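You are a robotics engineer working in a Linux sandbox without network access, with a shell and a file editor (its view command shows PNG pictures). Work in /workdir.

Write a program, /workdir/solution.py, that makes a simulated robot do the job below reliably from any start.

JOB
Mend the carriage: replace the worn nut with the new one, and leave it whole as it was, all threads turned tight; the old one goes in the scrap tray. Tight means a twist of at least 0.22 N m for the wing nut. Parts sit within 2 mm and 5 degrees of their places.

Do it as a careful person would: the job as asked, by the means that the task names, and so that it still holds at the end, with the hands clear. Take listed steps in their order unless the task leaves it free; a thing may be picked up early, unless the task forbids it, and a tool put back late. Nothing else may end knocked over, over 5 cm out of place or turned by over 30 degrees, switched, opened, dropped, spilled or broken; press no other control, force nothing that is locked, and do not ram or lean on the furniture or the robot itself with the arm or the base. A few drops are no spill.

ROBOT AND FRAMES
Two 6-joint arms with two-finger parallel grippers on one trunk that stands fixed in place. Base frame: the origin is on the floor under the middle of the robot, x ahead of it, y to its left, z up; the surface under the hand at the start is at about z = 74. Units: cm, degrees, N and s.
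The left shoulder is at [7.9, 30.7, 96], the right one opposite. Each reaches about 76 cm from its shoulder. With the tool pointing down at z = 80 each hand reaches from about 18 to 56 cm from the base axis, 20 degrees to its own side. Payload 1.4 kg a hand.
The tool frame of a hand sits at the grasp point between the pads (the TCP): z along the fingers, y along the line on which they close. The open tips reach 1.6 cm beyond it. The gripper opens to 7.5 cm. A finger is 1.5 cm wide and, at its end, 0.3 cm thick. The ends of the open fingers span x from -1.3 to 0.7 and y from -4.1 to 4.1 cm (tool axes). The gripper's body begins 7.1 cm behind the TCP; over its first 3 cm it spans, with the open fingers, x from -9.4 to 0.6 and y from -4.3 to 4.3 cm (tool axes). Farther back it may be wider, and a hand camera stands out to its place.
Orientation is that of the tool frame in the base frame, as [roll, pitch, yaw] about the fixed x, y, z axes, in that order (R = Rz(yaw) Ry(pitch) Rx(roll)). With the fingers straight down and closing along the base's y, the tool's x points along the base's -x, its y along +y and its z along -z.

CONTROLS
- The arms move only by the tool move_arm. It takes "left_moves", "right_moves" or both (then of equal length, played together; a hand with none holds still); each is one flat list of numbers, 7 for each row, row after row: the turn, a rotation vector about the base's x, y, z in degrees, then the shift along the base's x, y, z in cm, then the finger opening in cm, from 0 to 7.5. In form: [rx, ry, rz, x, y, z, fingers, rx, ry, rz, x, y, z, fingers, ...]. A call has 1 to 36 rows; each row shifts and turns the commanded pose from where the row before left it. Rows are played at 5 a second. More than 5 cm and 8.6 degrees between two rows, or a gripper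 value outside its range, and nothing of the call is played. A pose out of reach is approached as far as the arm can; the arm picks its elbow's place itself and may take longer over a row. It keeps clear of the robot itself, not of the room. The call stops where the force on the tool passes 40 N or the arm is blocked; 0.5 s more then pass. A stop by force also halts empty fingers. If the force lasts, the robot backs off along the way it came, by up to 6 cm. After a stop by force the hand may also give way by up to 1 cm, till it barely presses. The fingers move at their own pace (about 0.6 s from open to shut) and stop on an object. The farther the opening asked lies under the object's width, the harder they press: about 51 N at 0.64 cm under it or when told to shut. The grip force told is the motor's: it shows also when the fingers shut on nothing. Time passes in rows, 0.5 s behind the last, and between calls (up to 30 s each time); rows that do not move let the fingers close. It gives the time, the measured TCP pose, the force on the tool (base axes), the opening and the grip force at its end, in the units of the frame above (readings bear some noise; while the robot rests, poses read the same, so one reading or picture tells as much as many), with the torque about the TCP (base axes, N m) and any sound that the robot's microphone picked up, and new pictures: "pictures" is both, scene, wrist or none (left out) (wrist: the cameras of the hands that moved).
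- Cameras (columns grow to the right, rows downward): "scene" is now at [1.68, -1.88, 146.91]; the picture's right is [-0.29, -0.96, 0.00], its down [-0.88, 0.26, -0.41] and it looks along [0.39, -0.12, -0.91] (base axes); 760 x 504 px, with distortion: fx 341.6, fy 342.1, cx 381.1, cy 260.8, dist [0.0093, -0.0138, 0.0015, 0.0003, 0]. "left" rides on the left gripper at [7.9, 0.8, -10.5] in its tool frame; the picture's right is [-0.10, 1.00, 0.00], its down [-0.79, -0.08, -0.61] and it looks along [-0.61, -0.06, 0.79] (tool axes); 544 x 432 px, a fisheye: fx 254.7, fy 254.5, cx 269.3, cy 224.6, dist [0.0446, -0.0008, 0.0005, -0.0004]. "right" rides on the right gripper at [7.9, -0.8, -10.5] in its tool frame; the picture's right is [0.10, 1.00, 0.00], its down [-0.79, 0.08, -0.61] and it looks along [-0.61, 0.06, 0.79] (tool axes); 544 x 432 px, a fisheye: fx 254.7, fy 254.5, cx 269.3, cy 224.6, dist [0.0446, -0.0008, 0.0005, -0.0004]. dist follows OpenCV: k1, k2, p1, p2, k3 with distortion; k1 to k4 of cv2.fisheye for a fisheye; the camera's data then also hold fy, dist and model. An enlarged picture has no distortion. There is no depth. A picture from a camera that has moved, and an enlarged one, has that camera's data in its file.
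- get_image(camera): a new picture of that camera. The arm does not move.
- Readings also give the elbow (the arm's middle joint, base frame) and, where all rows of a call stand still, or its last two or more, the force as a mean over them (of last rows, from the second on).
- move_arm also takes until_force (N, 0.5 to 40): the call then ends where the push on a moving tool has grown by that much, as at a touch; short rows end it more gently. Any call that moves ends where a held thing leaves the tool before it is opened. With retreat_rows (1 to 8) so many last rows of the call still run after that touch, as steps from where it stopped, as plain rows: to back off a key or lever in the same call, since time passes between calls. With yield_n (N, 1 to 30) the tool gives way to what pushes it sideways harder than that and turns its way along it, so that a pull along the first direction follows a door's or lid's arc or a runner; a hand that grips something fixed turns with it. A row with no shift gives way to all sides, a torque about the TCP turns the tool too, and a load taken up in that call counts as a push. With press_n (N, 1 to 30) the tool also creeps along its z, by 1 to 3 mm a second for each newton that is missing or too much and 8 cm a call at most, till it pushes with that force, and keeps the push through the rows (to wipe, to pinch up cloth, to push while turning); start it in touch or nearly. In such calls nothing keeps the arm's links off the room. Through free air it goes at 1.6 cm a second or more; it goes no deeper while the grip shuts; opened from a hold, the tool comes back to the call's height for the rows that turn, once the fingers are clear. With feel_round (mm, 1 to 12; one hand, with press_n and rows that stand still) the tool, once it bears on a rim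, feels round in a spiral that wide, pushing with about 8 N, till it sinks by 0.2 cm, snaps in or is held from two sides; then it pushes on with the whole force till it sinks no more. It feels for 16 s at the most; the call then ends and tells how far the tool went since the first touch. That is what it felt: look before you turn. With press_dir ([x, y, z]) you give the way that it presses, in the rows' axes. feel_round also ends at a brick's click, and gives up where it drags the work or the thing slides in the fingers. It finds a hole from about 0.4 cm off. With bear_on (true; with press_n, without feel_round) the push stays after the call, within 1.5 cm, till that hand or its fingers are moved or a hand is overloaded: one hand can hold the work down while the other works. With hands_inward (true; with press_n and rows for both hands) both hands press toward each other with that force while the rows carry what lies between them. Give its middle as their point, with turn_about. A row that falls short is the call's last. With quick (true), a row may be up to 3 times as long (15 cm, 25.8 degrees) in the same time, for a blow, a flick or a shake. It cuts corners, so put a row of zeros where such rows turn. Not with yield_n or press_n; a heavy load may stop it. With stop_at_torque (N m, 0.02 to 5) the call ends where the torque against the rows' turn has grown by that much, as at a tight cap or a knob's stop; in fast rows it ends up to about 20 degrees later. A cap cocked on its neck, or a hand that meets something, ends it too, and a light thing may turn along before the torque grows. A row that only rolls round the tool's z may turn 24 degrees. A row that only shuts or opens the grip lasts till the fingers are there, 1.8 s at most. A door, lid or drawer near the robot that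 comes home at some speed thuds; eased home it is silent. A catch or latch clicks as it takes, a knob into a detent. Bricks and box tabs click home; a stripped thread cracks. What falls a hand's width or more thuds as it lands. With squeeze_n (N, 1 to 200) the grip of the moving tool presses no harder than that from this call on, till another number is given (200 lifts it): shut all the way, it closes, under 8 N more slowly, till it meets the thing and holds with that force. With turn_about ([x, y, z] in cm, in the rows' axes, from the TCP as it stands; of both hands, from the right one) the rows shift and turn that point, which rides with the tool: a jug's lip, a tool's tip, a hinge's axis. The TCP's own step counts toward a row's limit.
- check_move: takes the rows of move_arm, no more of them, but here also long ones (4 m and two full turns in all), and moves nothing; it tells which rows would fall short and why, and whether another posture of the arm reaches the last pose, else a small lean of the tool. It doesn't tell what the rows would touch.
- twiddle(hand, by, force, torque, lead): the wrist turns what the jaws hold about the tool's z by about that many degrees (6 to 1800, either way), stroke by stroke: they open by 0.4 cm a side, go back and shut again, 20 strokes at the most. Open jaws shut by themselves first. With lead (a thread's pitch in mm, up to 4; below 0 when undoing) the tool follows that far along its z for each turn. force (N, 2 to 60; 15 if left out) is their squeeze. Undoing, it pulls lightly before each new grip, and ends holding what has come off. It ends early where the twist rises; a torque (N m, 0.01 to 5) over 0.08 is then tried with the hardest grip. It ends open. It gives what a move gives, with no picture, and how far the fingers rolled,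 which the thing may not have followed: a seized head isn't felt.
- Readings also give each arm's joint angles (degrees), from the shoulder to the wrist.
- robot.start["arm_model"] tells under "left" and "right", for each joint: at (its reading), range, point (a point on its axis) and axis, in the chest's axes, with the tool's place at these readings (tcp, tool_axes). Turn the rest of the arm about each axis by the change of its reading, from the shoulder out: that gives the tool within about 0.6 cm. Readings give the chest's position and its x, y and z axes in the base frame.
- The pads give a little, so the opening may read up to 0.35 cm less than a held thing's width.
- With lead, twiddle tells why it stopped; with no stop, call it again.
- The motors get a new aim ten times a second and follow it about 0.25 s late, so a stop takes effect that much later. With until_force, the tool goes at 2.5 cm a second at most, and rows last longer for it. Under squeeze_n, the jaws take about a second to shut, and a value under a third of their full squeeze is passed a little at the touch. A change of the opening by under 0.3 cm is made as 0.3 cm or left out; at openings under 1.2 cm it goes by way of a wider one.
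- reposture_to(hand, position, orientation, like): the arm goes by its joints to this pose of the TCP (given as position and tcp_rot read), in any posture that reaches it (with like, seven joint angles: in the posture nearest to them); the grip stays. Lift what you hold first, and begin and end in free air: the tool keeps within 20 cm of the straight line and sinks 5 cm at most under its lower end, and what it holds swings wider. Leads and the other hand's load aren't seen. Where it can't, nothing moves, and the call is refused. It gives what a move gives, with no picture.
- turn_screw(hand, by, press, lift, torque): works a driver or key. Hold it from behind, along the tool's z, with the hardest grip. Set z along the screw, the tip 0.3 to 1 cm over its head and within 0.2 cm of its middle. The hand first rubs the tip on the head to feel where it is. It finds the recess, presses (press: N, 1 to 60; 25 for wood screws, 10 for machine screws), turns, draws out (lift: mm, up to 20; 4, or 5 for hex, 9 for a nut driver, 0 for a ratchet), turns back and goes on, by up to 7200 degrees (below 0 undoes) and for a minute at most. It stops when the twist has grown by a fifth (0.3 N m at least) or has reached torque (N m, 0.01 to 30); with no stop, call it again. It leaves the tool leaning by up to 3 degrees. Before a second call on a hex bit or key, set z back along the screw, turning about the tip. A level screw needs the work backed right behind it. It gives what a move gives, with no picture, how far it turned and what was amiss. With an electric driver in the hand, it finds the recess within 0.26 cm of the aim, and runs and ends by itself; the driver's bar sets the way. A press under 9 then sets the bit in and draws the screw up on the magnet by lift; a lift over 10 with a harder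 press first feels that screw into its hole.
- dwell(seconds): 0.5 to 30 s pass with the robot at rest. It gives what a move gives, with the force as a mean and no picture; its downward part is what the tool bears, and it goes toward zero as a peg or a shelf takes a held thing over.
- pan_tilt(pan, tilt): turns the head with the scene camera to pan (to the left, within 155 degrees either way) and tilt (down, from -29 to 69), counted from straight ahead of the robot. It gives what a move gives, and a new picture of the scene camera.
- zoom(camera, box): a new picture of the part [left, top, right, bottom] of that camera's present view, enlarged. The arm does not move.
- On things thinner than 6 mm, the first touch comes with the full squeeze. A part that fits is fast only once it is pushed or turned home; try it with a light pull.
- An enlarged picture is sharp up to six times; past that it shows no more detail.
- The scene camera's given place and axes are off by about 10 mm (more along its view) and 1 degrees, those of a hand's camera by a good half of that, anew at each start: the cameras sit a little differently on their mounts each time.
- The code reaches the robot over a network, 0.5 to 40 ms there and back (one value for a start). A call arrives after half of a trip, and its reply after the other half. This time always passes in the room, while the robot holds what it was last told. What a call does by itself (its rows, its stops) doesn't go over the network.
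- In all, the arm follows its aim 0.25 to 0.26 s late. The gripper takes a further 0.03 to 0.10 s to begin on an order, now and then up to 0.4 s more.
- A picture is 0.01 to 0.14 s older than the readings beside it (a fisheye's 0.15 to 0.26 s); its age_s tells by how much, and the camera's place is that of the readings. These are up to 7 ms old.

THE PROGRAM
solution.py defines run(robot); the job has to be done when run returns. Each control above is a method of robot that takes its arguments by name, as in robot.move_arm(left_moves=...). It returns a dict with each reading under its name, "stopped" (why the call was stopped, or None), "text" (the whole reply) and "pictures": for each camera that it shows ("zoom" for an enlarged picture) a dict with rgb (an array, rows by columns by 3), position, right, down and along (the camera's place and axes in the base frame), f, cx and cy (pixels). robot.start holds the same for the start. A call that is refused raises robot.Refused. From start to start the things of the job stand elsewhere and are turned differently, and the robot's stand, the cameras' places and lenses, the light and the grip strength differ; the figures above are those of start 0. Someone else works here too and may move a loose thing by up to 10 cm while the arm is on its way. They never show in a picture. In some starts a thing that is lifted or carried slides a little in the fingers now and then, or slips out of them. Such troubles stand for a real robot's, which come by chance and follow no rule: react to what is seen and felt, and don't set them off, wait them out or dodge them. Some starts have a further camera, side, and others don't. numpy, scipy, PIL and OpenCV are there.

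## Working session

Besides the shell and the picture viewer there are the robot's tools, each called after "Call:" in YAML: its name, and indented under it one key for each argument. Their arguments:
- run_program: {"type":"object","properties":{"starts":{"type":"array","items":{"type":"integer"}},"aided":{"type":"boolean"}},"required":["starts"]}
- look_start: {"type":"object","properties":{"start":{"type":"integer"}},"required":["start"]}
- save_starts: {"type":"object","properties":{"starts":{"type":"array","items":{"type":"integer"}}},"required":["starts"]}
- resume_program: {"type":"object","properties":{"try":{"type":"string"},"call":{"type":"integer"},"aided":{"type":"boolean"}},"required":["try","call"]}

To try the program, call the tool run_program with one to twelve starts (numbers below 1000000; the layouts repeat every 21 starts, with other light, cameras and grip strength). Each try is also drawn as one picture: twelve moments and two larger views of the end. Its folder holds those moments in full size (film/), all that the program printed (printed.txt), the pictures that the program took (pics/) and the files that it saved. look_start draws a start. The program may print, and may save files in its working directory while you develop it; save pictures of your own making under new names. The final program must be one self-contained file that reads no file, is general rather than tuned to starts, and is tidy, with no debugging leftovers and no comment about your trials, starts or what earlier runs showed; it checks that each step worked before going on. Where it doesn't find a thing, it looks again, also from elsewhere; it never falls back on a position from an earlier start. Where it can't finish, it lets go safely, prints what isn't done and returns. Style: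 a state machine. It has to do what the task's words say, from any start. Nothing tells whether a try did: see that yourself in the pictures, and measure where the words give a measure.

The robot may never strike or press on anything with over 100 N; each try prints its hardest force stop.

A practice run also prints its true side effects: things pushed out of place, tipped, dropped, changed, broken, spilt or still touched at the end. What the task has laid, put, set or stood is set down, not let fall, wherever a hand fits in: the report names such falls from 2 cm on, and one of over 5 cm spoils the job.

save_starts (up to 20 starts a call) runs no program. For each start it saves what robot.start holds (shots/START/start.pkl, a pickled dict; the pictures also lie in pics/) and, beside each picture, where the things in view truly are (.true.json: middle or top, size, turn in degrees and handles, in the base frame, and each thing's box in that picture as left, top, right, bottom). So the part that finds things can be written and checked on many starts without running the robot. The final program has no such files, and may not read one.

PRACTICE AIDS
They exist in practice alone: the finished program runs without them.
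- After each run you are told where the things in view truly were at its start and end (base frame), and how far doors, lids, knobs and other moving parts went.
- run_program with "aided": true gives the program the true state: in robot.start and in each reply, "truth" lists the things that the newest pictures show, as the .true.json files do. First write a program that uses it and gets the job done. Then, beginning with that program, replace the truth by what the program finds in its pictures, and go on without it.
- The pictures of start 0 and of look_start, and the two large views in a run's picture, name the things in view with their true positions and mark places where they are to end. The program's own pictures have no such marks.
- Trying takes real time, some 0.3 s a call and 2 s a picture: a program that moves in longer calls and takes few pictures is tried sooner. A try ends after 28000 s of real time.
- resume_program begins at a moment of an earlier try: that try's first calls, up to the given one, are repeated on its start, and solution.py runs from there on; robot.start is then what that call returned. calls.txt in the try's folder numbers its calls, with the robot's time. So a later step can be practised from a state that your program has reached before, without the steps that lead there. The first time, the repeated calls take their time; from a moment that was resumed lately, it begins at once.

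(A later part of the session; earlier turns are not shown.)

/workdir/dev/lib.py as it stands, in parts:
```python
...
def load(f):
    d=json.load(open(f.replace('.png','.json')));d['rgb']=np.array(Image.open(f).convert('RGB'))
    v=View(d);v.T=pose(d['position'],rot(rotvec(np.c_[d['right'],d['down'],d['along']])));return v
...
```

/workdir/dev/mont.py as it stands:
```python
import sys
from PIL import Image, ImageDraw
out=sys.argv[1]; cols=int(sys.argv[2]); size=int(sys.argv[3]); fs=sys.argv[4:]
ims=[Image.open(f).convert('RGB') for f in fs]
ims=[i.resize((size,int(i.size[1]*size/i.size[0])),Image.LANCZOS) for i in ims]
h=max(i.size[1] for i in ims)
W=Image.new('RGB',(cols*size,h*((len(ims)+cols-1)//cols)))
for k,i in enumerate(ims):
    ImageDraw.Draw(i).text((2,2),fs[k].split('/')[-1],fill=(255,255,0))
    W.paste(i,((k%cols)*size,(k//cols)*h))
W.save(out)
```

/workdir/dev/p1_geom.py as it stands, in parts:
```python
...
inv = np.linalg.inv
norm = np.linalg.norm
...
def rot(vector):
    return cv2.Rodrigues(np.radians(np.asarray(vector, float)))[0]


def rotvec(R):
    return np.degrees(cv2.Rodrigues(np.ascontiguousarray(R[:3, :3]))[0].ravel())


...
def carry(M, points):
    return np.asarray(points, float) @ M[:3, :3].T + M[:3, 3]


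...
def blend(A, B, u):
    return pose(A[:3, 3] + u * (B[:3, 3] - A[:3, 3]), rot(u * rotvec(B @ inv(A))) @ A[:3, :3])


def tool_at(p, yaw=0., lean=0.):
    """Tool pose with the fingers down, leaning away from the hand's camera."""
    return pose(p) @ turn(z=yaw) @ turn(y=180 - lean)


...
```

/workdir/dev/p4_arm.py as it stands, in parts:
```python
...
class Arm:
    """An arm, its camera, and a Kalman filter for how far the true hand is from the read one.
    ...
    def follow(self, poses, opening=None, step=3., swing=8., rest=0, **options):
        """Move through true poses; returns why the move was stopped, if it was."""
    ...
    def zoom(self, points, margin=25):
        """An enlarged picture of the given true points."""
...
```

View /workdir/start0/pics/000_scene.png

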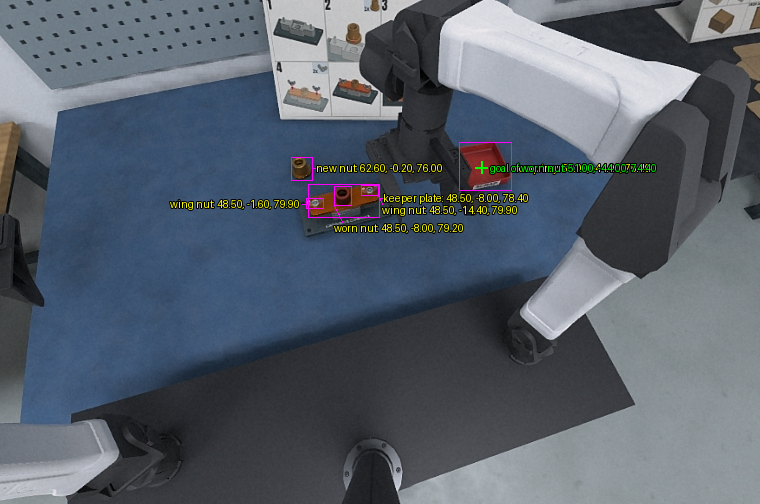

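View /workdir/start0/pics/000_right.png

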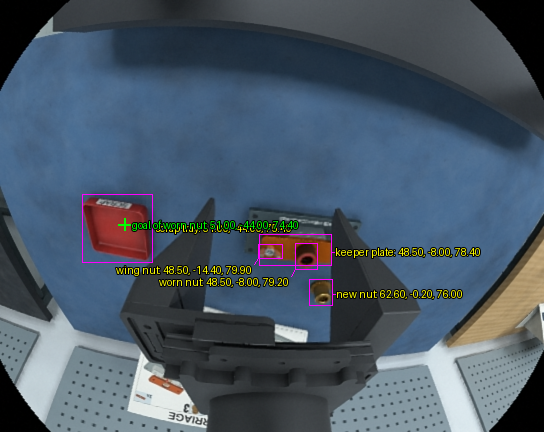

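```bash
cd /workdir; cat lay.py; python3 - <<'E'
import json,glob,pickle
for s in range(20):
    T={}
    for f in glob.glob(f'shots/{s}/pics/*.true.json'):
        for t in json.load(open(f))['things']:
            if 'centre' in t: T[t['name']]=t
    st=pickle.load(open(f'shots/{s}/start.pkl','rb'))
    g=lambda n:(T[n]['centre'][:2],T[n]['yaw']) if n in T else None
    print(s,g('keeper plate'),g('new nut'),g('scrap tray'),[ (n,T[n]['centre'],T[n]['yaw']) for n in T if n not in('keeper plate','new nut','scrap tray','wing nut','worn nut')],st['left_position'],st['right_position'],list(st['pictures']),st['chest position'])
E
```

```text
import json,pickle,glob
for s in range(20):
    d=pickle.load(open(f'shots/{s}/start.pkl','rb'))
    th={}
    for c in ['scene','right','left']:
        t=json.load(open(f'shots/{s}/pics/000_{c}.true.json'))['things']
        for x in t:
            if 'centre' in x: th[(x['name'],tuple(x['centre']))]=x
    print(s, d.get('head pan, tilt'), d['left_position'], d['right_position'], d['chest position'], list(d['pictures']))
    for k,x in th.items(): print('    ',x['name'],x['centre'],x['size'],x['yaw'],x['foot_top_z'])
0 ([48.5, -8.0], -90.0) ([62.6, -0.2], -75.0) ([51.0, -44.0], -93.0) [] [29.35, 41.27, 100.27] [28.51, -17.42, 100.19] ['scene', 'right', 'left'] [-0.02, 0.02, 95.99]
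1 ([48.5, -8.0], -90.0) ([50.1, 30.9], -16.0) ([51.0, -44.0], -93.0) [('leaflet', [72.0, -8.3, 87.3], -110.0)] [28.35, 43.02, 98.08] [33.29, -21.01, 97.92] ['scene', 'right', 'left'] [0.0, 0.0, 95.99]
2 ([48.5, -3.0], -90.0) ([63.4, 18.3], -161.0) ([51.0, -39.0], -93.0) [] [32.01, 10.11, 97.95] [34.08, -19.97, 97.91] ['scene', 'right', 'left'] [0.02, 0.0, 96.0]
3 ([48.5, -3.0], -90.0) ([52.7, 20.8], -151.0) ([51.0, -39.0], -93.0) [] [27.54, 44.15, 97.7] [35.71, -23.46, 97.94] ['scene', 'right', 'left', 'side'] [0.0, -0.01, 95.99]
4 ([48.5, 12.0], -90.0) ([34.4, 23.9], -9.0) ([51.0, -24.0], -93.0) [] [27.32, 19.06, 102.02] [26.9, -4.31, 97.95] ['scene', 'right', 'left', 'side'] [0.01, 0.0, 96.01]
5 ([48.5, 2.0], -90.0) ([51.8, 33.1], -32.0) ([51.0, -34.0], -93.0) [('leaflet', [73.9, 14.0, 87.3], -73.0)] [31.23, 11.73, 97.97] [26.18, -8.37, 102.49] ['scene', 'right', 'left', 'side'] [-0.01, -0.0, 96.0]
6 ([48.5, 12.0], -90.0) ([61.5, 14.6], -122.0) ([51.0, -24.0], -93.0) [] [29.54, 15.62, 97.95] [26.14, -7.74, 102.62] ['scene', 'right', 'left'] [0.03, 0.0, 95.99]
7 ([48.5, 12.0], -90.0) ([51.3, 31.3], 41.0) ([51.0, -24.0], -93.0) [] [22.66, 49.76, 97.91] [26.33, -7.42, 98.03] ['scene', 'right', 'left', 'side'] [-0.01, -0.02, 96.0]
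8 ([48.5, 2.0], -90.0) ([43.2, 28.9], -153.0) ([51.0, -34.0], -93.0) [('leaflet', [72.1, 9.7, 87.3], -88.0)] [29.77, 14.9, 97.95] [24.79, -11.25, 103.04] ['scene', 'right', 'left', 'side'] [-0.0, -0.0, 96.0]
9 ([53.5, 17.0], -90.0) ([40.8, 19.6], 40.0) ([56.0, -19.0], -93.0) [] [21.9, 50.36, 100.58] [26.88, -4.36, 97.95] ['scene', 'right', 'left', 'side'] [-0.01, 0.01, 96.0]
10 ([48.5, 12.0], -90.0) ([34.6, 28.8], 73.0) ([51.0, -24.0], -93.0) [] [32.71, 22.2, 97.92] [27.01, -3.36, 97.98] ['scene', 'right', 'left', 'side'] [0.0, 0.01, 96.0]
11 ([53.5, 17.0], -90.0) ([34.2, 20.6], 153.0) ([56.0, -19.0], -93.0) [] [32.31, 22.38, 97.86] [27.08, -3.26, 97.94] ['scene', 'right', 'left'] [-0.02, -0.01, 96.0]
12 ([48.5, 12.0], -90.0) ([28.2, 19.8], 6.0) ([51.0, -24.0], -93.0) [('leaflet', [71.7, 18.2, 87.3], -97.0)] [34.87, 23.42, 97.88] [26.53, -6.4, 97.95] ['scene', 'right', 'left', 'side'] [-0.01, -0.0, 96.0]
13 ([48.5, 2.0], -90.0) ([58.5, 35.0], -6.0) None [] [29.27, 16.12, 97.98] [26.18, -8.4, 102.7] ['scene', 'right', 'left', 'side'] [0.0, 0.01, 96.01]
14 ([48.5, 2.0], -90.0) ([47.1, 25.3], -157.0) ([51.0, -34.0], -93.0) [] [30.85, 12.46, 97.97] [30.19, -14.12, 97.96] ['scene', 'right', 'left', 'side'] [-0.0, 0.0, 96.0]
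15 ([53.5, 7.0], -90.0) ([39.9, 21.7], 148.0) ([56.0, -29.0], -93.0) [] [29.75, 15.23, 97.97] [30.74, -13.5, 98.09] ['scene', 'right', 'left', 'side'] [0.01, 0.0, 95.98]
16 ([48.5, 12.0], -90.0) ([41.7, 32.1], -178.0) ([51.0, -24.0], -93.0) [] [22.47, 49.96, 100.74] [26.96, -3.59, 97.91] ['scene', 'right', 'left'] [-0.01, -0.01, 96.01]
17 ([53.5, 12.0], -90.0) ([53.1, 32.8], 135.0) ([56.0, -24.0], -93.0) [] [31.71, 23.58, 100.75] [26.25, -7.46, 97.95] ['scene', 'right', 'left'] [0.0, -0.01, 95.99]
18 ([48.5, 12.0], -90.0) ([60.4, 13.3], 80.0) ([51.0, -24.0], -93.0) [] [29.06, 16.42, 97.97] [25.81, -9.06, 100.12] ['scene', 'right', 'left'] [-0.01, -0.0, 96.01]
19 ([48.5, -3.0], -90.0) ([61.3, 17.4], 74.0) ([51.0, -39.0], -93.0) [] [27.64, 43.99, 98.02] [32.96, -21.74, 97.96] ['scene', 'right', 'left', 'side'] [0.01, -0.0, 96.01]
```

```bash
cd /workdir; cat runs/008_start0/calls.txt | tail -30; cat runs/008_start0/printed.txt | tail -30; python3 - <<'E'
import pickle
st=pickle.load(open('shots/0/start.pkl','rb'))
print(st['arm_model'])
print(st['text'])
E
```

```text
71 149.8 s move_arm
72 155.3 s move_arm
73 156.3 s move_arm
74 162.0 s move_arm
75 162.1 s zoom
76 162.9 s move_arm
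77 164.4 s move_arm
78 170.0 s move_arm
79 170.9 s move_arm
80 176.7 s move_arm
81 176.7 s zoom
82 177.5 s move_arm
83 178.2 s move_arm
84 179.6 s move_arm
85 185.2 s move_arm
86 186.2 s move_arm
87 191.9 s move_arm
88 192.0 s zoom
89 192.8 s move_arm
90 193.5 s move_arm
91 195.0 s move_arm
92 200.6 s move_arm
93 201.6 s move_arm
94 207.3 s move_arm
95 207.3 s zoom
96 208.1 s move_arm
97 208.9 s move_arm
98 210.2 s move_arm
99 215.8 s move_arm
100 216.7 s move_arm
  grip tips=True t=164.4 true=[ 48.29 -13.99  81.41] lag=[0.13 0.08 0.08] [-0.   0.1  0.1] w=3.74 gf=15.6 f=[ 0.3 -0.3 -0.4] tq=[0.03 0.01 0.03] stop=None
    truth [([48.5, -1.6, 79.9], -90.0, 0), ([48.5, -14.4, 80.5], -153.0, 0)]
  turned t=170.0 true=[ 48.72 -14.96  81.41] lag=[-0.02 -0.17 -0.  ] [-0.28  0.26 -0.26] w=3.74 gf=19.5 f=[-4.1 -0.8  0. ] tq=[ 0.08 -0.2  -0.05] stop=None
    truth [([48.5, -1.6, 79.9], -90.0, 0), ([48.5, -14.4, 80.5], 27.0, 0)]
   TEXT ["right joints allow a turn about the tool's z of: [220.0, -10.0]"]
    truth [([48.5, -1.6, 79.9], -90.0, 0), ([48.5, -14.4, 80.5], 27.0, 0)]
11 back t=176.7 true=[ 48.44 -14.02  81.65] lag=[ 0.16 -0.02  0.22] [-0.1  -0.15 -0.03] w=5.04 gf=0.1 f=[-1.7 -1.2  0.1] tq=[ 0.    0.01 -0.01] stop=None
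  see 156 1.0 true [ 48.45 -14.04  81.67] jump [ 0.01 -0.01  0.01] [-0.01 -0.02 -0.01]
  grip tips=True t=179.6 true=[ 48.28 -13.99  81.31] lag=[0.2  0.   0.12] [-0.06 -0.23 -0.09] w=3.74 gf=19.4 f=[1.4 0.7 0.7] tq=[0.04 0.04 0.  ] stop=None
    truth [([48.5, -1.6, 79.9], -90.0, 0), ([48.5, -14.4, 80.5], 27.0, 0)]
  turned t=185.2 true=[ 48.62 -14.79  81.28] lag=[-0.09 -0.01 -0.15] [-0.43  0.24 -0.01] w=3.74 gf=19.4 f=[-5.5 -1.3 -0.6] tq=[ 0.01 -0.02 -0.01] stop=None
    truth [([48.5, -1.6, 79.9], -90.0, 0), ([48.5, -14.4, 80.6], -153.0, 0)]
   TEXT ["right joints allow a turn about the tool's z of: [220.0, -10.0]"]
    truth [([48.5, -1.6, 79.9], -90.0, 0), ([48.5, -14.4, 80.6], -153.0, 0)]
12 back t=191.9 true=[ 48.43 -13.98  81.68] lag=[0.16 0.03 0.14] [ 0.04  0.02 -0.06] w=5.04 gf=0.0 f=[-1.3 -0.8  0.4] tq=[ 0.02 -0.02 -0.01] stop=None
  see 156 1.0 true [ 48.43 -13.99  81.69] jump [ 0.   -0.01  0.01] [-0.02 -0.01  0.02]
  grip tips=True t=195.0 true=[ 48.28 -14.04  81.46] lag=[ 0.22 -0.01  0.11] [-0.14 -0.07 -0.16] w=3.74 gf=15.4 f=[1.5 0.1 0. ] tq=[0.02 0.03 0.03] stop=None
    truth [([48.5, -1.6, 79.9], -90.0, 0), ([48.5, -14.4, 80.6], -153.0, 0)]
  turned t=200.6 true=[ 48.74 -14.7   81.6 ] lag=[0.02 0.09 0.07] [ 0.09 -0.13 -0.16] w=3.74 gf=16.0 f=[-3.3 -0.7  0.2] tq=[-0.01  0.    0.02] stop=None
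    truth [([48.5, -1.6, 79.9], -90.0, 0), ([48.6, -14.3, 80.9], 27.0, 2)]
   TEXT ["right joints allow a turn about the tool's z of: [220.0, -10.0]"]
    truth [([48.5, -1.6, 79.9], -90.0, 0), ([48.5, -14.4, 80.6], 27.0, 0)]
13 back t=207.3 true=[ 48.35 -14.    81.72] lag=[0.07 0.01 0.18] [-0.1  -0.15  0.08] w=5.04 gf=0.0 f=[-1.9 -0.1 -1.4] tq=[0.01 0.01 0.03] stop=None
  see 156 1.0 true [ 48.35 -13.98  81.73] jump [0.   0.02 0.02] [ 0.03 -0.02 -0.04]
  grip tips=True t=210.2 true=[ 48.29 -13.96  81.28] lag=[0.15 0.11 0.04] [-0.14 -0.07  0.04] w=3.71 gf=20.1 f=[3.  1.2 1.9] tq=[-0.01  0.07  0.01] stop=None
    truth [([48.5, -1.6, 79.9], -90.0, 0), ([48.5, -14.4, 80.6], 28.0, 0)]
  turned t=215.8 true=[ 48.78 -14.78  81.6 ] lag=[0.05 0.02 0.08] [0.21 0.16 0.24] w=3.71 gf=19.3 f=[-2.  -0.5 -0.2] tq=[-0.01  0.   -0.04] stop=None
    truth [([48.5, -1.6, 79.9], -90.0, 0), ([48.6, -14.2, 81.0], -152.0, 0)]
   TEXT ["right joints allow a turn about the tool's z of: [220.0, -10.0]"]
    truth [([48.5, -1.6, 79.9], -90.0, 0), ([48.5, -14.4, 80.6], -159.0, 0)]
{'left': {'at': [-21.76, 5.81, 0.0, 93.26, 80.61, 90.67, -21.44], 'range': [[-148.0, 173.0], [-88.0, 118.0], [0.0, 0.0], [2.0, 175.0], [-88.0, 88.0], [2.0, 178.0], [-118.0, 118.0]], 'point': [[6.0, 30.0, -4.09], [7.86, 30.74, 0.0], [7.86, 30.74, 0.0], [10.34, 31.73, 26.26], [33.69, 41.05, 28.33], [37.4, 42.53, 20.95], [33.73, 41.11, 17.4]], 'axis': [[0.0, 0.0, -1.0], [-0.3707, 0.9287, 0.0], [0.0, 0.0, 0.0], [-0.3707, 0.9287, 0.0], [-0.3707, 0.9287, 0.0], [0.9287, 0.3707, 0.0056], [-0.0009, -0.013, 0.9999]], 'slides': [False, False, False, False, False, False, False], 'tcp': [29.34, 41.26, 4.29], 'tool_axes': [[-1.0, -0.0056, -0.0009], [-0.0056, 0.9999, 0.0129], [0.0009, 0.013, -0.9999]]}, 'right': {'at': [24.9, 5.45, 0.0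, 93.93, 80.51, 89.77, 25.08], 'range': [[-148.0, 173.0], [-88.0, 118.0], [0.0, 0.0], [2.0, 175.0], [-88.0, 88.0], [2.0, 178.0], [-118.0, 118.0]], 'point': [[6.0, -30.0, -4.09], [7.81, -29.16, 0.0], [7.81, -29.16, 0.0], [10.09, -28.1, 26.28], [32.9, -17.51, 28.21], [36.5, -15.84, 20.81], [32.91, -17.49, 17.28]], 'axis': [[0.0, 0.0, 1.0], [-0.421, 0.9071, 0.0], [0.0, 0.0, 0.0], [-0.421, 0.9071, 0.0], [-0.421, 0.9071, 0.0], [-0.9071, -0.421, -0.0019], [0.0, 0.0044, -1.0]], 'slides': [False, False, False, False, False, False, False], 'tcp': [28.51, -17.42, 4.18], 'tool_axes': [[-1.0, 0.0031, 0.0], [0.0031, 1.0, 0.0044], [0.0, 0.0044, -1.0]]}}
time_s: 0.0
left_position: [29.35, 41.27, 100.27]
left_tcp_rot: [179.3, 0.1, -179.7]
left_wrist_force: [0.5, 1.1, -0.9]
left_torque: [0.04, -0.01, 0.01]
left_grip_width: 7.49
left_gripper_force: 0.1
left_joint angles: [-21.8, 5.8, 0.0, 93.3, 80.6, 90.7, -21.4]
left_elbow: [10.28, 31.68, 122.3]
right_position: [28.51, -17.42, 100.19]
right_tcp_rot: [179.7, 0.0, 179.8]
right_wrist_force: [-0.8, -0.1, -0.1]
right_torque: [0.0, 0.02, -0.02]
right_grip_width: 7.49
right_gripper_force: 0.0
right_joint angles: [24.9, 5.5, 0.0, 93.9, 80.5, 89.8, 25.1]
right_elbow: [10.11, -28.1, 122.31]
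chest position: [-0.02, 0.02, 95.99]
chest axes: [[1.0, 0.0, 0.0], [0.0, 1.0, 0.0], [0.0, 0.0, 1.0]]
head pan, tilt: [-16.6, 66.0]
```

```bash
cd /workdir; df -h . | tail -1; free -g | head -2; ls runs/008_start0/pics | head; du -sh runs/*; cat runs/008_start0/pics/$(ls runs/008_start0/pics | grep zoom.json | head -1); head -5 runs/008_start0/calls.txt; ls runs/008_start0/film
```

```text
/dev/vda        252G  1.6G   80G   2% /
               total        used        free      shared  buff/cache   available
Mem:               3           0           3           0           0           3
000_left.json
000_left.png
000_right.json
000_right.png
000_scene.json
000_scene.png
002_zoom.json
002_zoom.png
005_zoom.json
005_zoom.png
7.3M	runs/002_start0
8.0M	runs/003_start0
21M	runs/004_start0
7.7M	runs/005_start0
6.2M	runs/006_start0
4.8M	runs/007_start0
11M	runs/008_start0
5.1M	runs/009_start0
4.9M	runs/010_start0
4.9M	runs/011_start0
{"position": [42.65, -4.21, 91.51], "right": [0.8481, 0.5297, 0.0106], "down": [0.2576, -0.4297, 0.8655], "along": [0.463, -0.7312, -0.5009], "f": 198.8, "cx": 117.4, "cy": 426.2, "age_s": 0.23}1 3.2 s move_arm
2 3.2 s zoom
3 8.4 s move_arm
4 8.4 s zoom
5 12.4 s move_arm
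00_0s.png
01_14s.png
02_36s.png
03_51s.png
04_65s.png
05_87s.png
06_103s.png
07_126s.png
08_141s.png
09_162s.png
10_195s.png
11_217s.png
```

View /workdir/runs/008_start0/film.png

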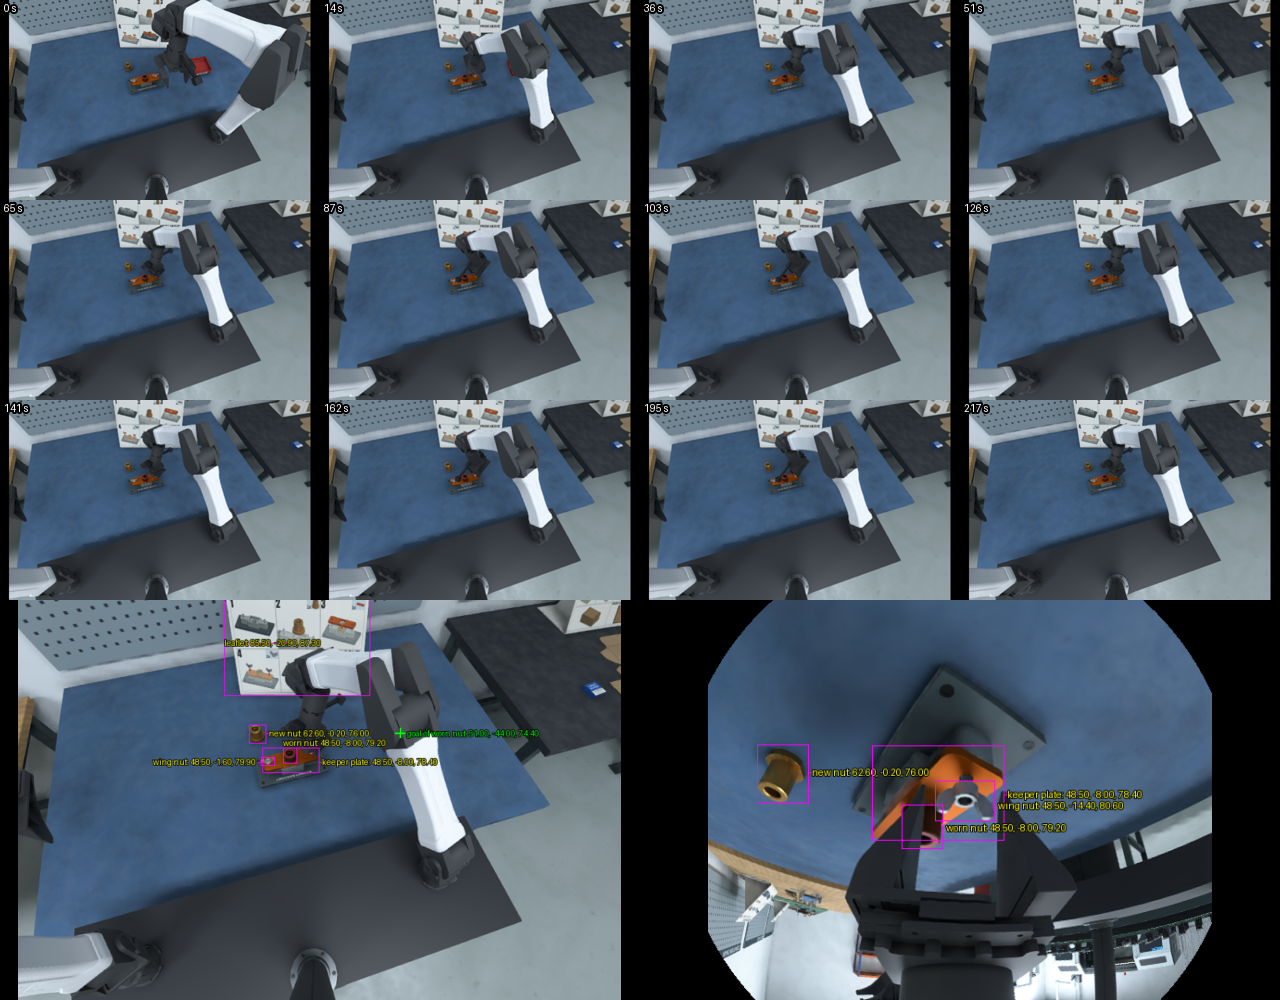

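```bash
cd /workdir/dev; cat > rec.py <<'E'


class Rec:
    """DEV: logs every reply so that a try can be studied offline."""
    def __init__(s,robot):
        s.r=robot;s.start=robot.start;s.Refused=robot.Refused;s.log=[];s.n=0;s.keep('start',{},robot.start)
    def keep(s,name,kw,r):
        c=dict(r);c['pictures']={k:{a:b for a,b in p.items() if a!='rgb'} for k,p in (r.get('pictures') or {}).items()}
        s.log.append((name,kw,c))
    def __getattr__(s,name):
        def call(**kw):
            r=getattr(s.r,name)(**kw);s.n+=1;s.keep(name,kw,r);return r
        return call
    def save(s): pickle.dump(s.log,open('log.pkl','wb'))
E
cat > e9.py <<'E'
def yaw_of(H): return np.degrees(np.arctan2(-H[0,1],H[1,1]))
def between(A,B):
    a,b=yaw_of(A),yaw_of(B)
    A0,B0=A.copy(),B.copy();A0[:3,:3]=rot((0,0,-a))@A[:3,:3];B0[:3,:3]=rot((0,0,-b))@B[:3,:3]
    n=int(np.ceil(max(norm(B[:3,3]-A[:3,3])/4,(abs(b-a)+norm(rotvec(B0@inv(A0))))/7.5,.1)))
    out=[]
    for u in np.arange(1,n+1)/n:
        H=blend(A0,B0,u);H[:3,:3]=rot((0,0,a+u*(b-a)))@H[:3,:3];out.append(H)
    return out
def run(robot):
    robot=Rec(robot)
    arms=[Arm(robot,s) for s in('left','right')]
    for a,s in zip(arms,(1,-1)):
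        a.follow(between(a.hand,tool_at((30,s*36,95))),7.5,step=4.5,rest=1)
    for a,s in zip(arms,(1,-1)):
        for w,p,yaw,lean in((7.5,(30,36,95),0,0),(2.5,(36,30,93),-20,0),(5,(38,16,93),-15,10)):
            a.follow(between(a.hand,tool_at((p[0],s*p[1],p[2]),s*yaw,lean)),w,step=4.5,rest=2)
            robot.get_image(camera=a.side)
            a.zoom(carry(a.hand,[(.6,y*(w/2+t),z) for y in(-1,1) for t,z in((0,1.6),(1.7,-3.5))]),35)
        a.follow(between(a.hand,tool_at((30,s*36,95))),7.5,step=4.5,rest=1)
    robot.save()
E
cat p1_geom.py p2_vision.py p3_models.py p4_arm.py dbg.py rec.py e9.py > ../solution.py
```

```text
(no output)
```

Call:
run_program:
  starts: [0,1,2,4,5,6,9,12,13,15,17,18]
  aided: true

```text
start 0: the program ran to its end; ended at 16 s after 22 calls; force stops 0; side effects: none; picture: runs/012_start0/film.png
truly, at the start (base frame, cm): new nut middle [62.6, -0.2, 76.0], turned -75.0 degrees; keeper plate middle [48.5, -8.0, 78.4], turned -90.0 degrees; wing nut middle [48.5, -1.6, 79.9], turned -90.0 degrees; wing nut middle [48.5, -14.4, 79.9], turned -90.0 degrees; worn nut middle [48.5, -8.0, 79.2], turned -90.0 degrees; scrap tray top [51.0, -44.0, 74.4], turned -93.0 degrees; scrap tray middle [51.0, -44.0, 75.4], turned -93.0 degrees
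truly, at the end (base frame, cm): new nut middle [62.6, -0.2, 76.0], turned -75.0 degrees; keeper plate middle [48.5, -8.0, 78.4], turned -90.0 degrees; wing nut middle [48.5, -1.6, 79.9], turned -90.0 degrees; wing nut middle [48.5, -14.4, 79.9], turned -90.0 degrees; worn nut middle [48.5, -8.0, 79.2], turned -90.0 degrees; scrap tray top [51.0, -44.0, 74.4], turned -93.0 degrees; scrap tray middle [51.0, -44.0, 75.4], turned -93.0 degrees

start 1: the program ran to its end; ended at 16 s after 22 calls; force stops 0; side effects: none; picture: runs/012_start1/film.png
truly, at the start (base frame, cm): new nut middle [50.1, 30.9, 76.0], turned -16.0 degrees; keeper plate middle [48.5, -8.0, 78.4], turned -90.0 degrees; wing nut middle [48.5, -1.6, 79.9], turned -90.0 degrees; wing nut middle [48.5, -14.4, 79.9], turned -90.0 degrees; worn nut middle [48.5, -8.0, 79.2], turned -90.0 degrees; scrap tray top [51.0, -44.0, 74.4], turned -93.0 degrees; scrap tray middle [51.0, -44.0, 75.4], turned -93.0 degrees; leaflet middle [72.0, -8.3, 87.3], turned -110.0 degrees
truly, at the end (base frame, cm): new nut middle [50.1, 30.9, 76.0], turned -16.0 degrees; keeper plate middle [48.5, -8.0, 78.4], turned -90.0 degrees; wing nut middle [48.5, -1.6, 79.9], turned -90.0 degrees; wing nut middle [48.5, -14.4, 79.9], turned -90.0 degrees; worn nut middle [48.5, -8.0, 79.2], turned -90.0 degrees; scrap tray top [51.0, -44.0, 74.4], turned -93.0 degrees; scrap tray middle [51.0, -44.0, 75.4], turned -93.0 degrees

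start 2: the program ran to its end; ended at 17 s after 22 calls; force stops 0; side effects: none; picture: runs/012_start2/film.png
truly, at the start (base frame, cm): new nut middle [63.4, 18.3, 76.0], turned -161.0 degrees; keeper plate middle [48.5, -3.0, 78.4], turned -90.0 degrees; wing nut middle [48.5, 3.4, 79.9], turned -90.0 degrees; wing nut middle [48.5, -9.4, 79.9], turned -90.0 degrees; worn nut middle [48.5, -3.0, 79.2], turned -90.0 degrees; scrap tray top [51.0, -39.0, 74.4], turned -93.0 degrees; scrap tray middle [51.0, -39.0, 75.4], turned -93.0 degrees
truly, at the end (base frame, cm): new nut middle [63.4, 18.3, 76.0], turned -161.0 degrees; keeper plate middle [48.5, -3.0, 78.4], turned -90.0 degrees; wing nut middle [48.5, 3.4, 79.9], turned -90.0 degrees; wing nut middle [48.5, -9.4, 79.9], turned -90.0 degrees; worn nut middle [48.5, -3.0, 79.2], turned -90.0 degrees; scrap tray top [51.0, -39.0, 74.4], turned -93.0 degrees; scrap tray middle [51.0, -39.0, 75.4], turned -93.0 degrees

start 4: the program ran to its end; ended at 18 s after 22 calls; force stops 0; side effects: none; picture: runs/012_start4/film.png
truly, at the start (base frame, cm): new nut middle [34.4, 23.9, 76.0], turned -9.0 degrees; keeper plate middle [48.5, 12.0, 78.4], turned -90.0 degrees; wing nut middle [48.5, 18.4, 79.9], turned -90.0 degrees; wing nut middle [48.5, 5.6, 79.9], turned -90.0 degrees; worn nut middle [48.5, 12.0, 79.2], turned -90.0 degrees; scrap tray top [51.0, -24.0, 74.4], turned -93.0 degrees; scrap tray middle [51.0, -24.0, 75.4], turned -93.0 degrees
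truly, at the end (base frame, cm): new nut middle [34.4, 23.9, 76.0], turned -9.0 degrees; keeper plate middle [48.5, 12.0, 78.4], turned -90.0 degrees; wing nut middle [48.5, 18.4, 79.9], turned -90.0 degrees; wing nut middle [48.5, 5.6, 79.9], turned -90.0 degrees; worn nut middle [48.5, 12.0, 79.2], turned -90.0 degrees; scrap tray top [51.0, -24.0, 74.4], turned -93.0 degrees; scrap tray middle [51.0, -24.0, 75.4], turned -93.0 degrees; leaflet middle [70.8, 26.0, 87.3], turned -89.0 degrees

start 5: the program ran to its end; ended at 17 s after 22 calls; force stops 0; side effects: none; picture: runs/012_start5/film.png
truly, at the start (base frame, cm): new nut middle [51.8, 33.1, 76.0], turned -32.0 degrees; keeper plate middle [48.5, 2.0, 78.4], turned -90.0 degrees; wing nut middle [48.5, 8.4, 79.9], turned -90.0 degrees; wing nut middle [48.5, -4.4, 79.9], turned -90.0 degrees; worn nut middle [48.5, 2.0, 79.2], turned -90.0 degrees; scrap tray top [51.0, -34.0, 74.4], turned -93.0 degrees; leaflet middle [73.9, 14.0, 87.3], turned -73.0 degrees; scrap tray middle [51.0, -34.0, 75.4], turned -93.0 degrees
truly, at the end (base frame, cm): new nut middle [51.8, 33.1, 76.0], turned -32.0 degrees; keeper plate middle [48.5, 2.0, 78.4], turned -90.0 degrees; wing nut middle [48.5, 8.4, 79.9], turned -90.0 degrees; wing nut middle [48.5, -4.4, 79.9], turned -90.0 degrees; worn nut middle [48.5, 2.0, 79.2], turned -90.0 degrees; scrap tray top [51.0, -34.0, 74.4], turned -93.0 degrees; scrap tray middle [51.0, -34.0, 75.4], turned -93.0 degrees

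start 6: the program ran to its end; ended at 18 s after 22 calls; force stops 0; side effects: none; picture: runs/012_start6/film.png
truly, at the start (base frame, cm): new nut middle [61.5, 14.6, 76.0], turned -122.0 degrees; keeper plate middle [48.5, 12.0, 78.4], turned -90.0 degrees; wing nut middle [48.5, 18.4, 79.9], turned -90.0 degrees; wing nut middle [48.5, 5.6, 79.9], turned -90.0 degrees; worn nut middle [48.5, 12.0, 79.2], turned -90.0 degrees; scrap tray top [51.0, -24.0, 74.4], turned -93.0 degrees; scrap tray middle [51.0, -24.0, 75.4], turned -93.0 degrees
truly, at the end (base frame, cm): new nut middle [61.5, 14.6, 76.0], turned -122.0 degrees; keeper plate middle [48.5, 12.0, 78.4], turned -90.0 degrees; wing nut middle [48.5, 18.4, 79.9], turned -90.0 degrees; wing nut middle [48.5, 5.6, 79.9], turned -90.0 degrees; worn nut middle [48.5, 12.0, 79.2], turned -90.0 degrees; scrap tray top [51.0, -24.0, 74.4], turned -93.0 degrees; scrap tray middle [51.0, -24.0, 75.4], turned -93.0 degrees

start 9: the program ran to its end; ended at 17 s after 22 calls; force stops 0; side effects: none; picture: runs/012_start9/film.png
truly, at the start (base frame, cm): new nut middle [40.8, 19.6, 76.0], turned 40.0 degrees; keeper plate middle [53.5, 17.0, 78.4], turned -90.0 degrees; wing nut middle [53.5, 23.4, 79.9], turned -90.0 degrees; wing nut middle [53.5, 10.6, 79.9], turned -90.0 degrees; worn nut middle [53.5, 17.0, 79.2], turned -90.0 degrees; scrap tray top [56.0, -19.0, 74.4], turned -93.0 degrees; scrap tray middle [56.0, -19.0, 75.4], turned -93.0 degrees
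truly, at the end (base frame, cm): new nut middle [40.8, 19.6, 76.0], turned 40.0 degrees; keeper plate middle [53.5, 17.0, 78.4], turned -90.0 degrees; wing nut middle [53.5, 23.4, 79.9], turned -90.0 degrees; wing nut middle [53.5, 10.6, 79.9], turned -90.0 degrees; worn nut middle [53.5, 17.0, 79.2], turned -90.0 degrees; scrap tray top [56.0, -19.0, 74.4], turned -93.0 degrees; scrap tray middle [56.0, -19.0, 75.4], turned -93.0 degrees

start 12: the program ran to its end; ended at 17 s after 22 calls; force stops 0; side effects: none; picture: runs/012_start12/film.png
truly, at the start (base frame, cm): new nut middle [28.2, 19.8, 76.0], turned 6.0 degrees; keeper plate middle [48.5, 12.0, 78.4], turned -90.0 degrees; wing nut middle [48.5, 18.4, 79.9], turned -90.0 degrees; wing nut middle [48.5, 5.6, 79.9], turned -90.0 degrees; worn nut middle [48.5, 12.0, 79.2], turned -90.0 degrees; scrap tray top [51.0, -24.0, 74.4], turned -93.0 degrees; scrap tray middle [51.0, -24.0, 75.4], turned -93.0 degrees; leaflet middle [71.7, 18.2, 87.3], turned -97.0 degrees
truly, at the end (base frame, cm): new nut middle [28.2, 19.8, 76.0], turned 6.0 degrees; keeper plate middle [48.5, 12.0, 78.4], turned -90.0 degrees; wing nut middle [48.5, 18.4, 79.9], turned -90.0 degrees; wing nut middle [48.5, 5.6, 79.9], turned -90.0 degrees; worn nut middle [48.5, 12.0, 79.2], turned -90.0 degrees; scrap tray top [51.0, -24.0, 74.4], turned -93.0 degrees; scrap tray middle [51.0, -24.0, 75.4], turned -93.0 degrees

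start 13: the program ran to its end; ended at 17 s after 22 calls; force stops 0; side effects: none; picture: runs/012_start13/film.png
truly, at the start (base frame, cm): new nut middle [58.5, 35.0, 76.0], turned -6.0 degrees; keeper plate middle [48.5, 2.0, 78.4], turned -90.0 degrees; wing nut middle [48.5, 8.4, 79.9], turned -90.0 degrees; wing nut middle [48.5, -4.4, 79.9], turned -90.0 degrees; worn nut middle [48.5, 2.0, 79.2], turned -90.0 degrees; scrap tray top [51.0, -34.0, 74.4], turned -93.0 degrees
truly, at the end (base frame, cm): new nut middle [58.5, 35.0, 76.0], turned -6.0 degrees; keeper plate middle [48.5, 2.0, 78.4], turned -90.0 degrees; wing nut middle [48.5, 8.4, 79.9], turned -90.0 degrees; wing nut middle [48.5, -4.4, 79.9], turned -90.0 degrees; worn nut middle [48.5, 2.0, 79.2], turned -90.0 degrees; scrap tray top [51.0, -34.0, 74.4], turned -93.0 degrees; scrap tray middle [51.0, -34.0, 75.4], turned -93.0 degrees

start 15: the program ran to its end; ended at 17 s after 22 calls; force stops 0; side effects: none; picture: runs/012_start15/film.png
truly, at the start (base frame, cm): new nut middle [39.9, 21.7, 76.0], turned 148.0 degrees; keeper plate middle [53.5, 7.0, 78.4], turned -90.0 degrees; wing nut middle [53.5, 13.4, 79.9], turned -90.0 degrees; wing nut middle [53.5, 0.6, 79.9], turned -90.0 degrees; worn nut middle [53.5, 7.0, 79.2], turned -90.0 degrees; scrap tray top [56.0, -29.0, 74.4], turned -93.0 degrees; scrap tray middle [56.0, -29.0, 75.4], turned -93.0 degrees
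truly, at the end (base frame, cm): new nut middle [39.9, 21.7, 76.0], turned 148.0 degrees; keeper plate middle [53.5, 7.0, 78.4], turned -90.0 degrees; wing nut middle [53.5, 13.4, 79.9], turned -90.0 degrees; wing nut middle [53.5, 0.6, 79.9], turned -90.0 degrees; worn nut middle [53.5, 7.0, 79.2], turned -90.0 degrees; scrap tray top [56.0, -29.0, 74.4], turned -93.0 degrees; scrap tray middle [56.0, -29.0, 75.4], turned -93.0 degrees

start 17: the program ran to its end; ended at 17 s after 22 calls; force stops 0; side effects: none; picture: runs/012_start17/film.png
truly, at the start (base frame, cm): new nut middle [53.1, 32.8, 76.0], turned 135.0 degrees; keeper plate middle [53.5, 12.0, 78.4], turned -90.0 degrees; wing nut middle [53.5, 18.4, 79.9], turned -90.0 degrees; wing nut middle [53.5, 5.6, 79.9], turned -90.0 degrees; worn nut middle [53.5, 12.0, 79.2], turned -90.0 degrees; scrap tray top [56.0, -24.0, 74.4], turned -93.0 degrees; scrap tray middle [56.0, -24.0, 75.4], turned -93.0 degrees
truly, at the end (base frame, cm): new nut middle [53.1, 32.8, 76.0], turned 135.0 degrees; keeper plate middle [53.5, 12.0, 78.4], turned -90.0 degrees; wing nut middle [53.5, 18.4, 79.9], turned -90.0 degrees; wing nut middle [53.5, 5.6, 79.9], turned -90.0 degrees; worn nut middle [53.5, 12.0, 79.2], turned -90.0 degrees; scrap tray top [56.0, -24.0, 74.4], turned -93.0 degrees; scrap tray middle [56.0, -24.0, 75.4], turned -93.0 degrees

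start 18: the program ran to its end; ended at 17 s after 22 calls; force stops 0; side effects: none; picture: runs/012_start18/film.png
truly, at the start (base frame, cm): new nut middle [60.4, 13.3, 76.0], turned 80.0 degrees; keeper plate middle [48.5, 12.0, 78.4], turned -90.0 degrees; wing nut middle [48.5, 18.4, 79.9], turned -90.0 degrees; wing nut middle [48.5, 5.6, 79.9], turned -90.0 degrees; worn nut middle [48.5, 12.0, 79.2], turned -90.0 degrees; scrap tray top [51.0, -24.0, 74.4], turned -93.0 degrees; scrap tray middle [51.0, -24.0, 75.4], turned -93.0 degrees
truly, at the end (base frame, cm): new nut middle [60.4, 13.3, 76.0], turned 80.0 degrees; keeper plate middle [48.5, 12.0, 78.4], turned -90.0 degrees; wing nut middle [48.5, 18.4, 79.9], turned -90.0 degrees; wing nut middle [48.5, 5.6, 79.9], turned -90.0 degrees; worn nut middle [48.5, 12.0, 79.2], turned -90.0 degrees; scrap tray top [51.0, -24.0, 74.4], turned -93.0 degrees; scrap tray middle [51.0, -24.0, 75.4], turned -93.0 degrees
```

```bash
cd /workdir; ls -ld --time-style=full-iso runs/* | tail -14
```

```text
drwxr-xr-x 4 agent agent 4096 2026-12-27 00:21:26.477081261 +0000 runs/010_start0
drwxr-xr-x 4 agent agent 4096 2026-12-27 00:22:59.937084677 +0000 runs/011_start0
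drwxr-xr-x 4 agent agent 4096 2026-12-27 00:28:25.961096593 +0000 runs/012_start0
drwxr-xr-x 4 agent agent 4096 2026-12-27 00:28:37.897097029 +0000 runs/012_start1
drwxr-xr-x 4 agent agent 4096 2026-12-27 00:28:25.709096584 +0000 runs/012_start12
drwxr-xr-x 4 agent agent 4096 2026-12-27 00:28:38.655575190 +0000 runs/012_start13
drwxr-xr-x 4 agent agent 4096 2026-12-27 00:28:39.969097105 +0000 runs/012_start15
drwxr-xr-x 4 agent agent 4096 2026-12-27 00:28:49.277097445 +0000 runs/012_start17
drwxr-xr-x 4 agent agent 4096 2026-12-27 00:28:48.173097405 +0000 runs/012_start18
drwxr-xr-x 4 agent agent 4096 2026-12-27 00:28:49.005097435 +0000 runs/012_start2
drwxr-xr-x 4 agent agent 4096 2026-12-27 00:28:27.037096633 +0000 runs/012_start4
drwxr-xr-x 4 agent agent 4096 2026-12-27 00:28:27.385096645 +0000 runs/012_start5
drwxr-xr-x 4 agent agent 4096 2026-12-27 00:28:48.229097407 +0000 runs/012_start6
drwxr-xr-x 4 agent agent 4096 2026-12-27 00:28:37.909097030 +0000 runs/012_start9
```

```bash
cd /workdir; ls runs/012_start0/pics; python3 dev/mont.py pics/m.png 4 440 $(for s in 0 2 9 13; do for i in 004_left 010_left 014_right 020_right; do echo runs/012_start$s/pics/$i.png; done; done)
```

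```text
000_left.json
000_left.png
000_right.json
000_right.png
000_scene.json
000_scene.png
004_left.json
004_left.png
005_zoom.json
005_zoom.png
008_left.json
008_left.png
009_zoom.json
009_zoom.png
011_left.json
011_left.png
012_zoom.json
012_zoom.png
015_right.json
015_right.png
016_zoom.json
016_zoom.png
019_right.json
019_right.png
020_zoom.json
020_zoom.png
022_right.json
022_right.png
023_zoom.json
023_zoom.pngTraceback (most recent call last):
  File "/workdir/dev/mont.py", line 4, in <module>
    ims=[Image.open(f).convert('RGB') for f in fs]
         ~~~~~~~~~~^^^
    fp = builtins.open(filename, "rb")
FileNotFoundError: [Errno 2] No such file or directory: 'runs/012_start0/pics/010_left.png'
```

View /workdir/pics/m.png

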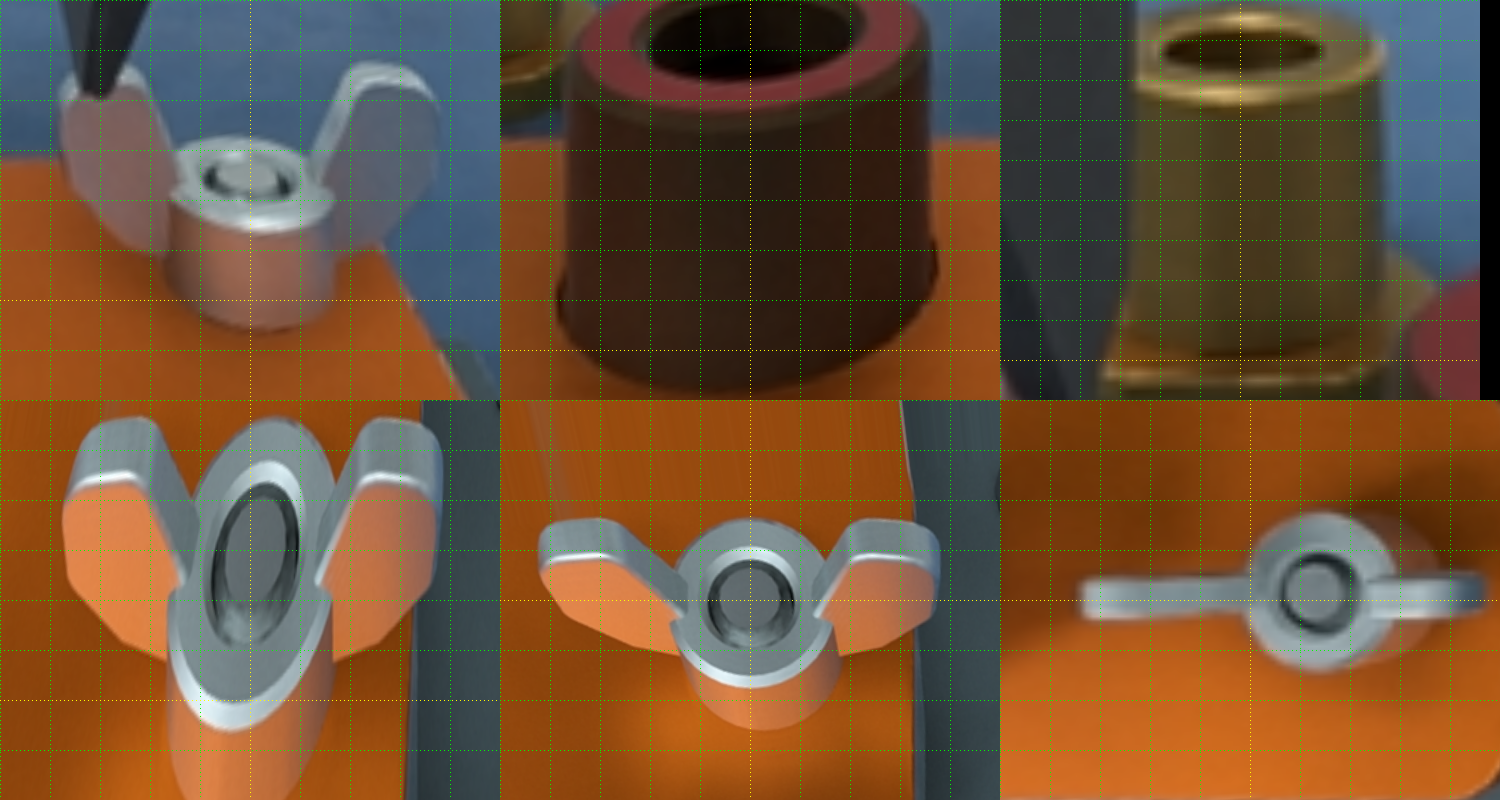

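```bash
cd /workdir; cat runs/012_start0/calls.txt | head -12; python3 dev/mont.py pics/m.png 4 440 $(for s in 0 2 9 13; do for i in 004_left 011_left 015_right 022_right; do ls runs/012_start$s/pics/$i.png; done; done); ls runs/012_start2/pics | tr '\n' ' '
```

```text
1 1.2 s move_arm
2 2.9 s move_arm
3 4.1 s move_arm
4 4.1 s get_image
5 4.1 s zoom
6 5.7 s move_arm
7 5.7 s get_image
8 5.8 s zoom
9 7.5 s move_arm
10 7.5 s get_image
11 7.6 s zoom
12 9.5 s move_arm
000_left.json 000_left.png 000_right.json 000_right.png 000_scene.json 000_scene.png 005_left.json 005_left.png 006_zoom.json 006_zoom.png 008_left.json 008_left.png 009_zoom.json 009_zoom.png 011_left.json 011_left.png 012_zoom.json 012_zoom.png 016_right.json 016_right.png 017_zoom.json 017_zoom.png 019_right.json 019_right.png 020_zoom.json 020_zoom.png 022_right.json 022_right.png 023_zoom.json 023_zoom.png ls: cannot access 'runs/012_start2/pics/004_left.png': No such file or directory
ls: cannot access 'runs/012_start2/pics/015_right.png': No such file or directory
ls: cannot access 'runs/012_start9/pics/004_left.png': No such file or directory
ls: cannot access 'runs/012_start9/pics/015_right.png': No such file or directory
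ls: cannot access 'runs/012_start13/pics/004_left.png': No such file or directory
ls: cannot access 'runs/012_start13/pics/015_right.png': No such file or directory
```

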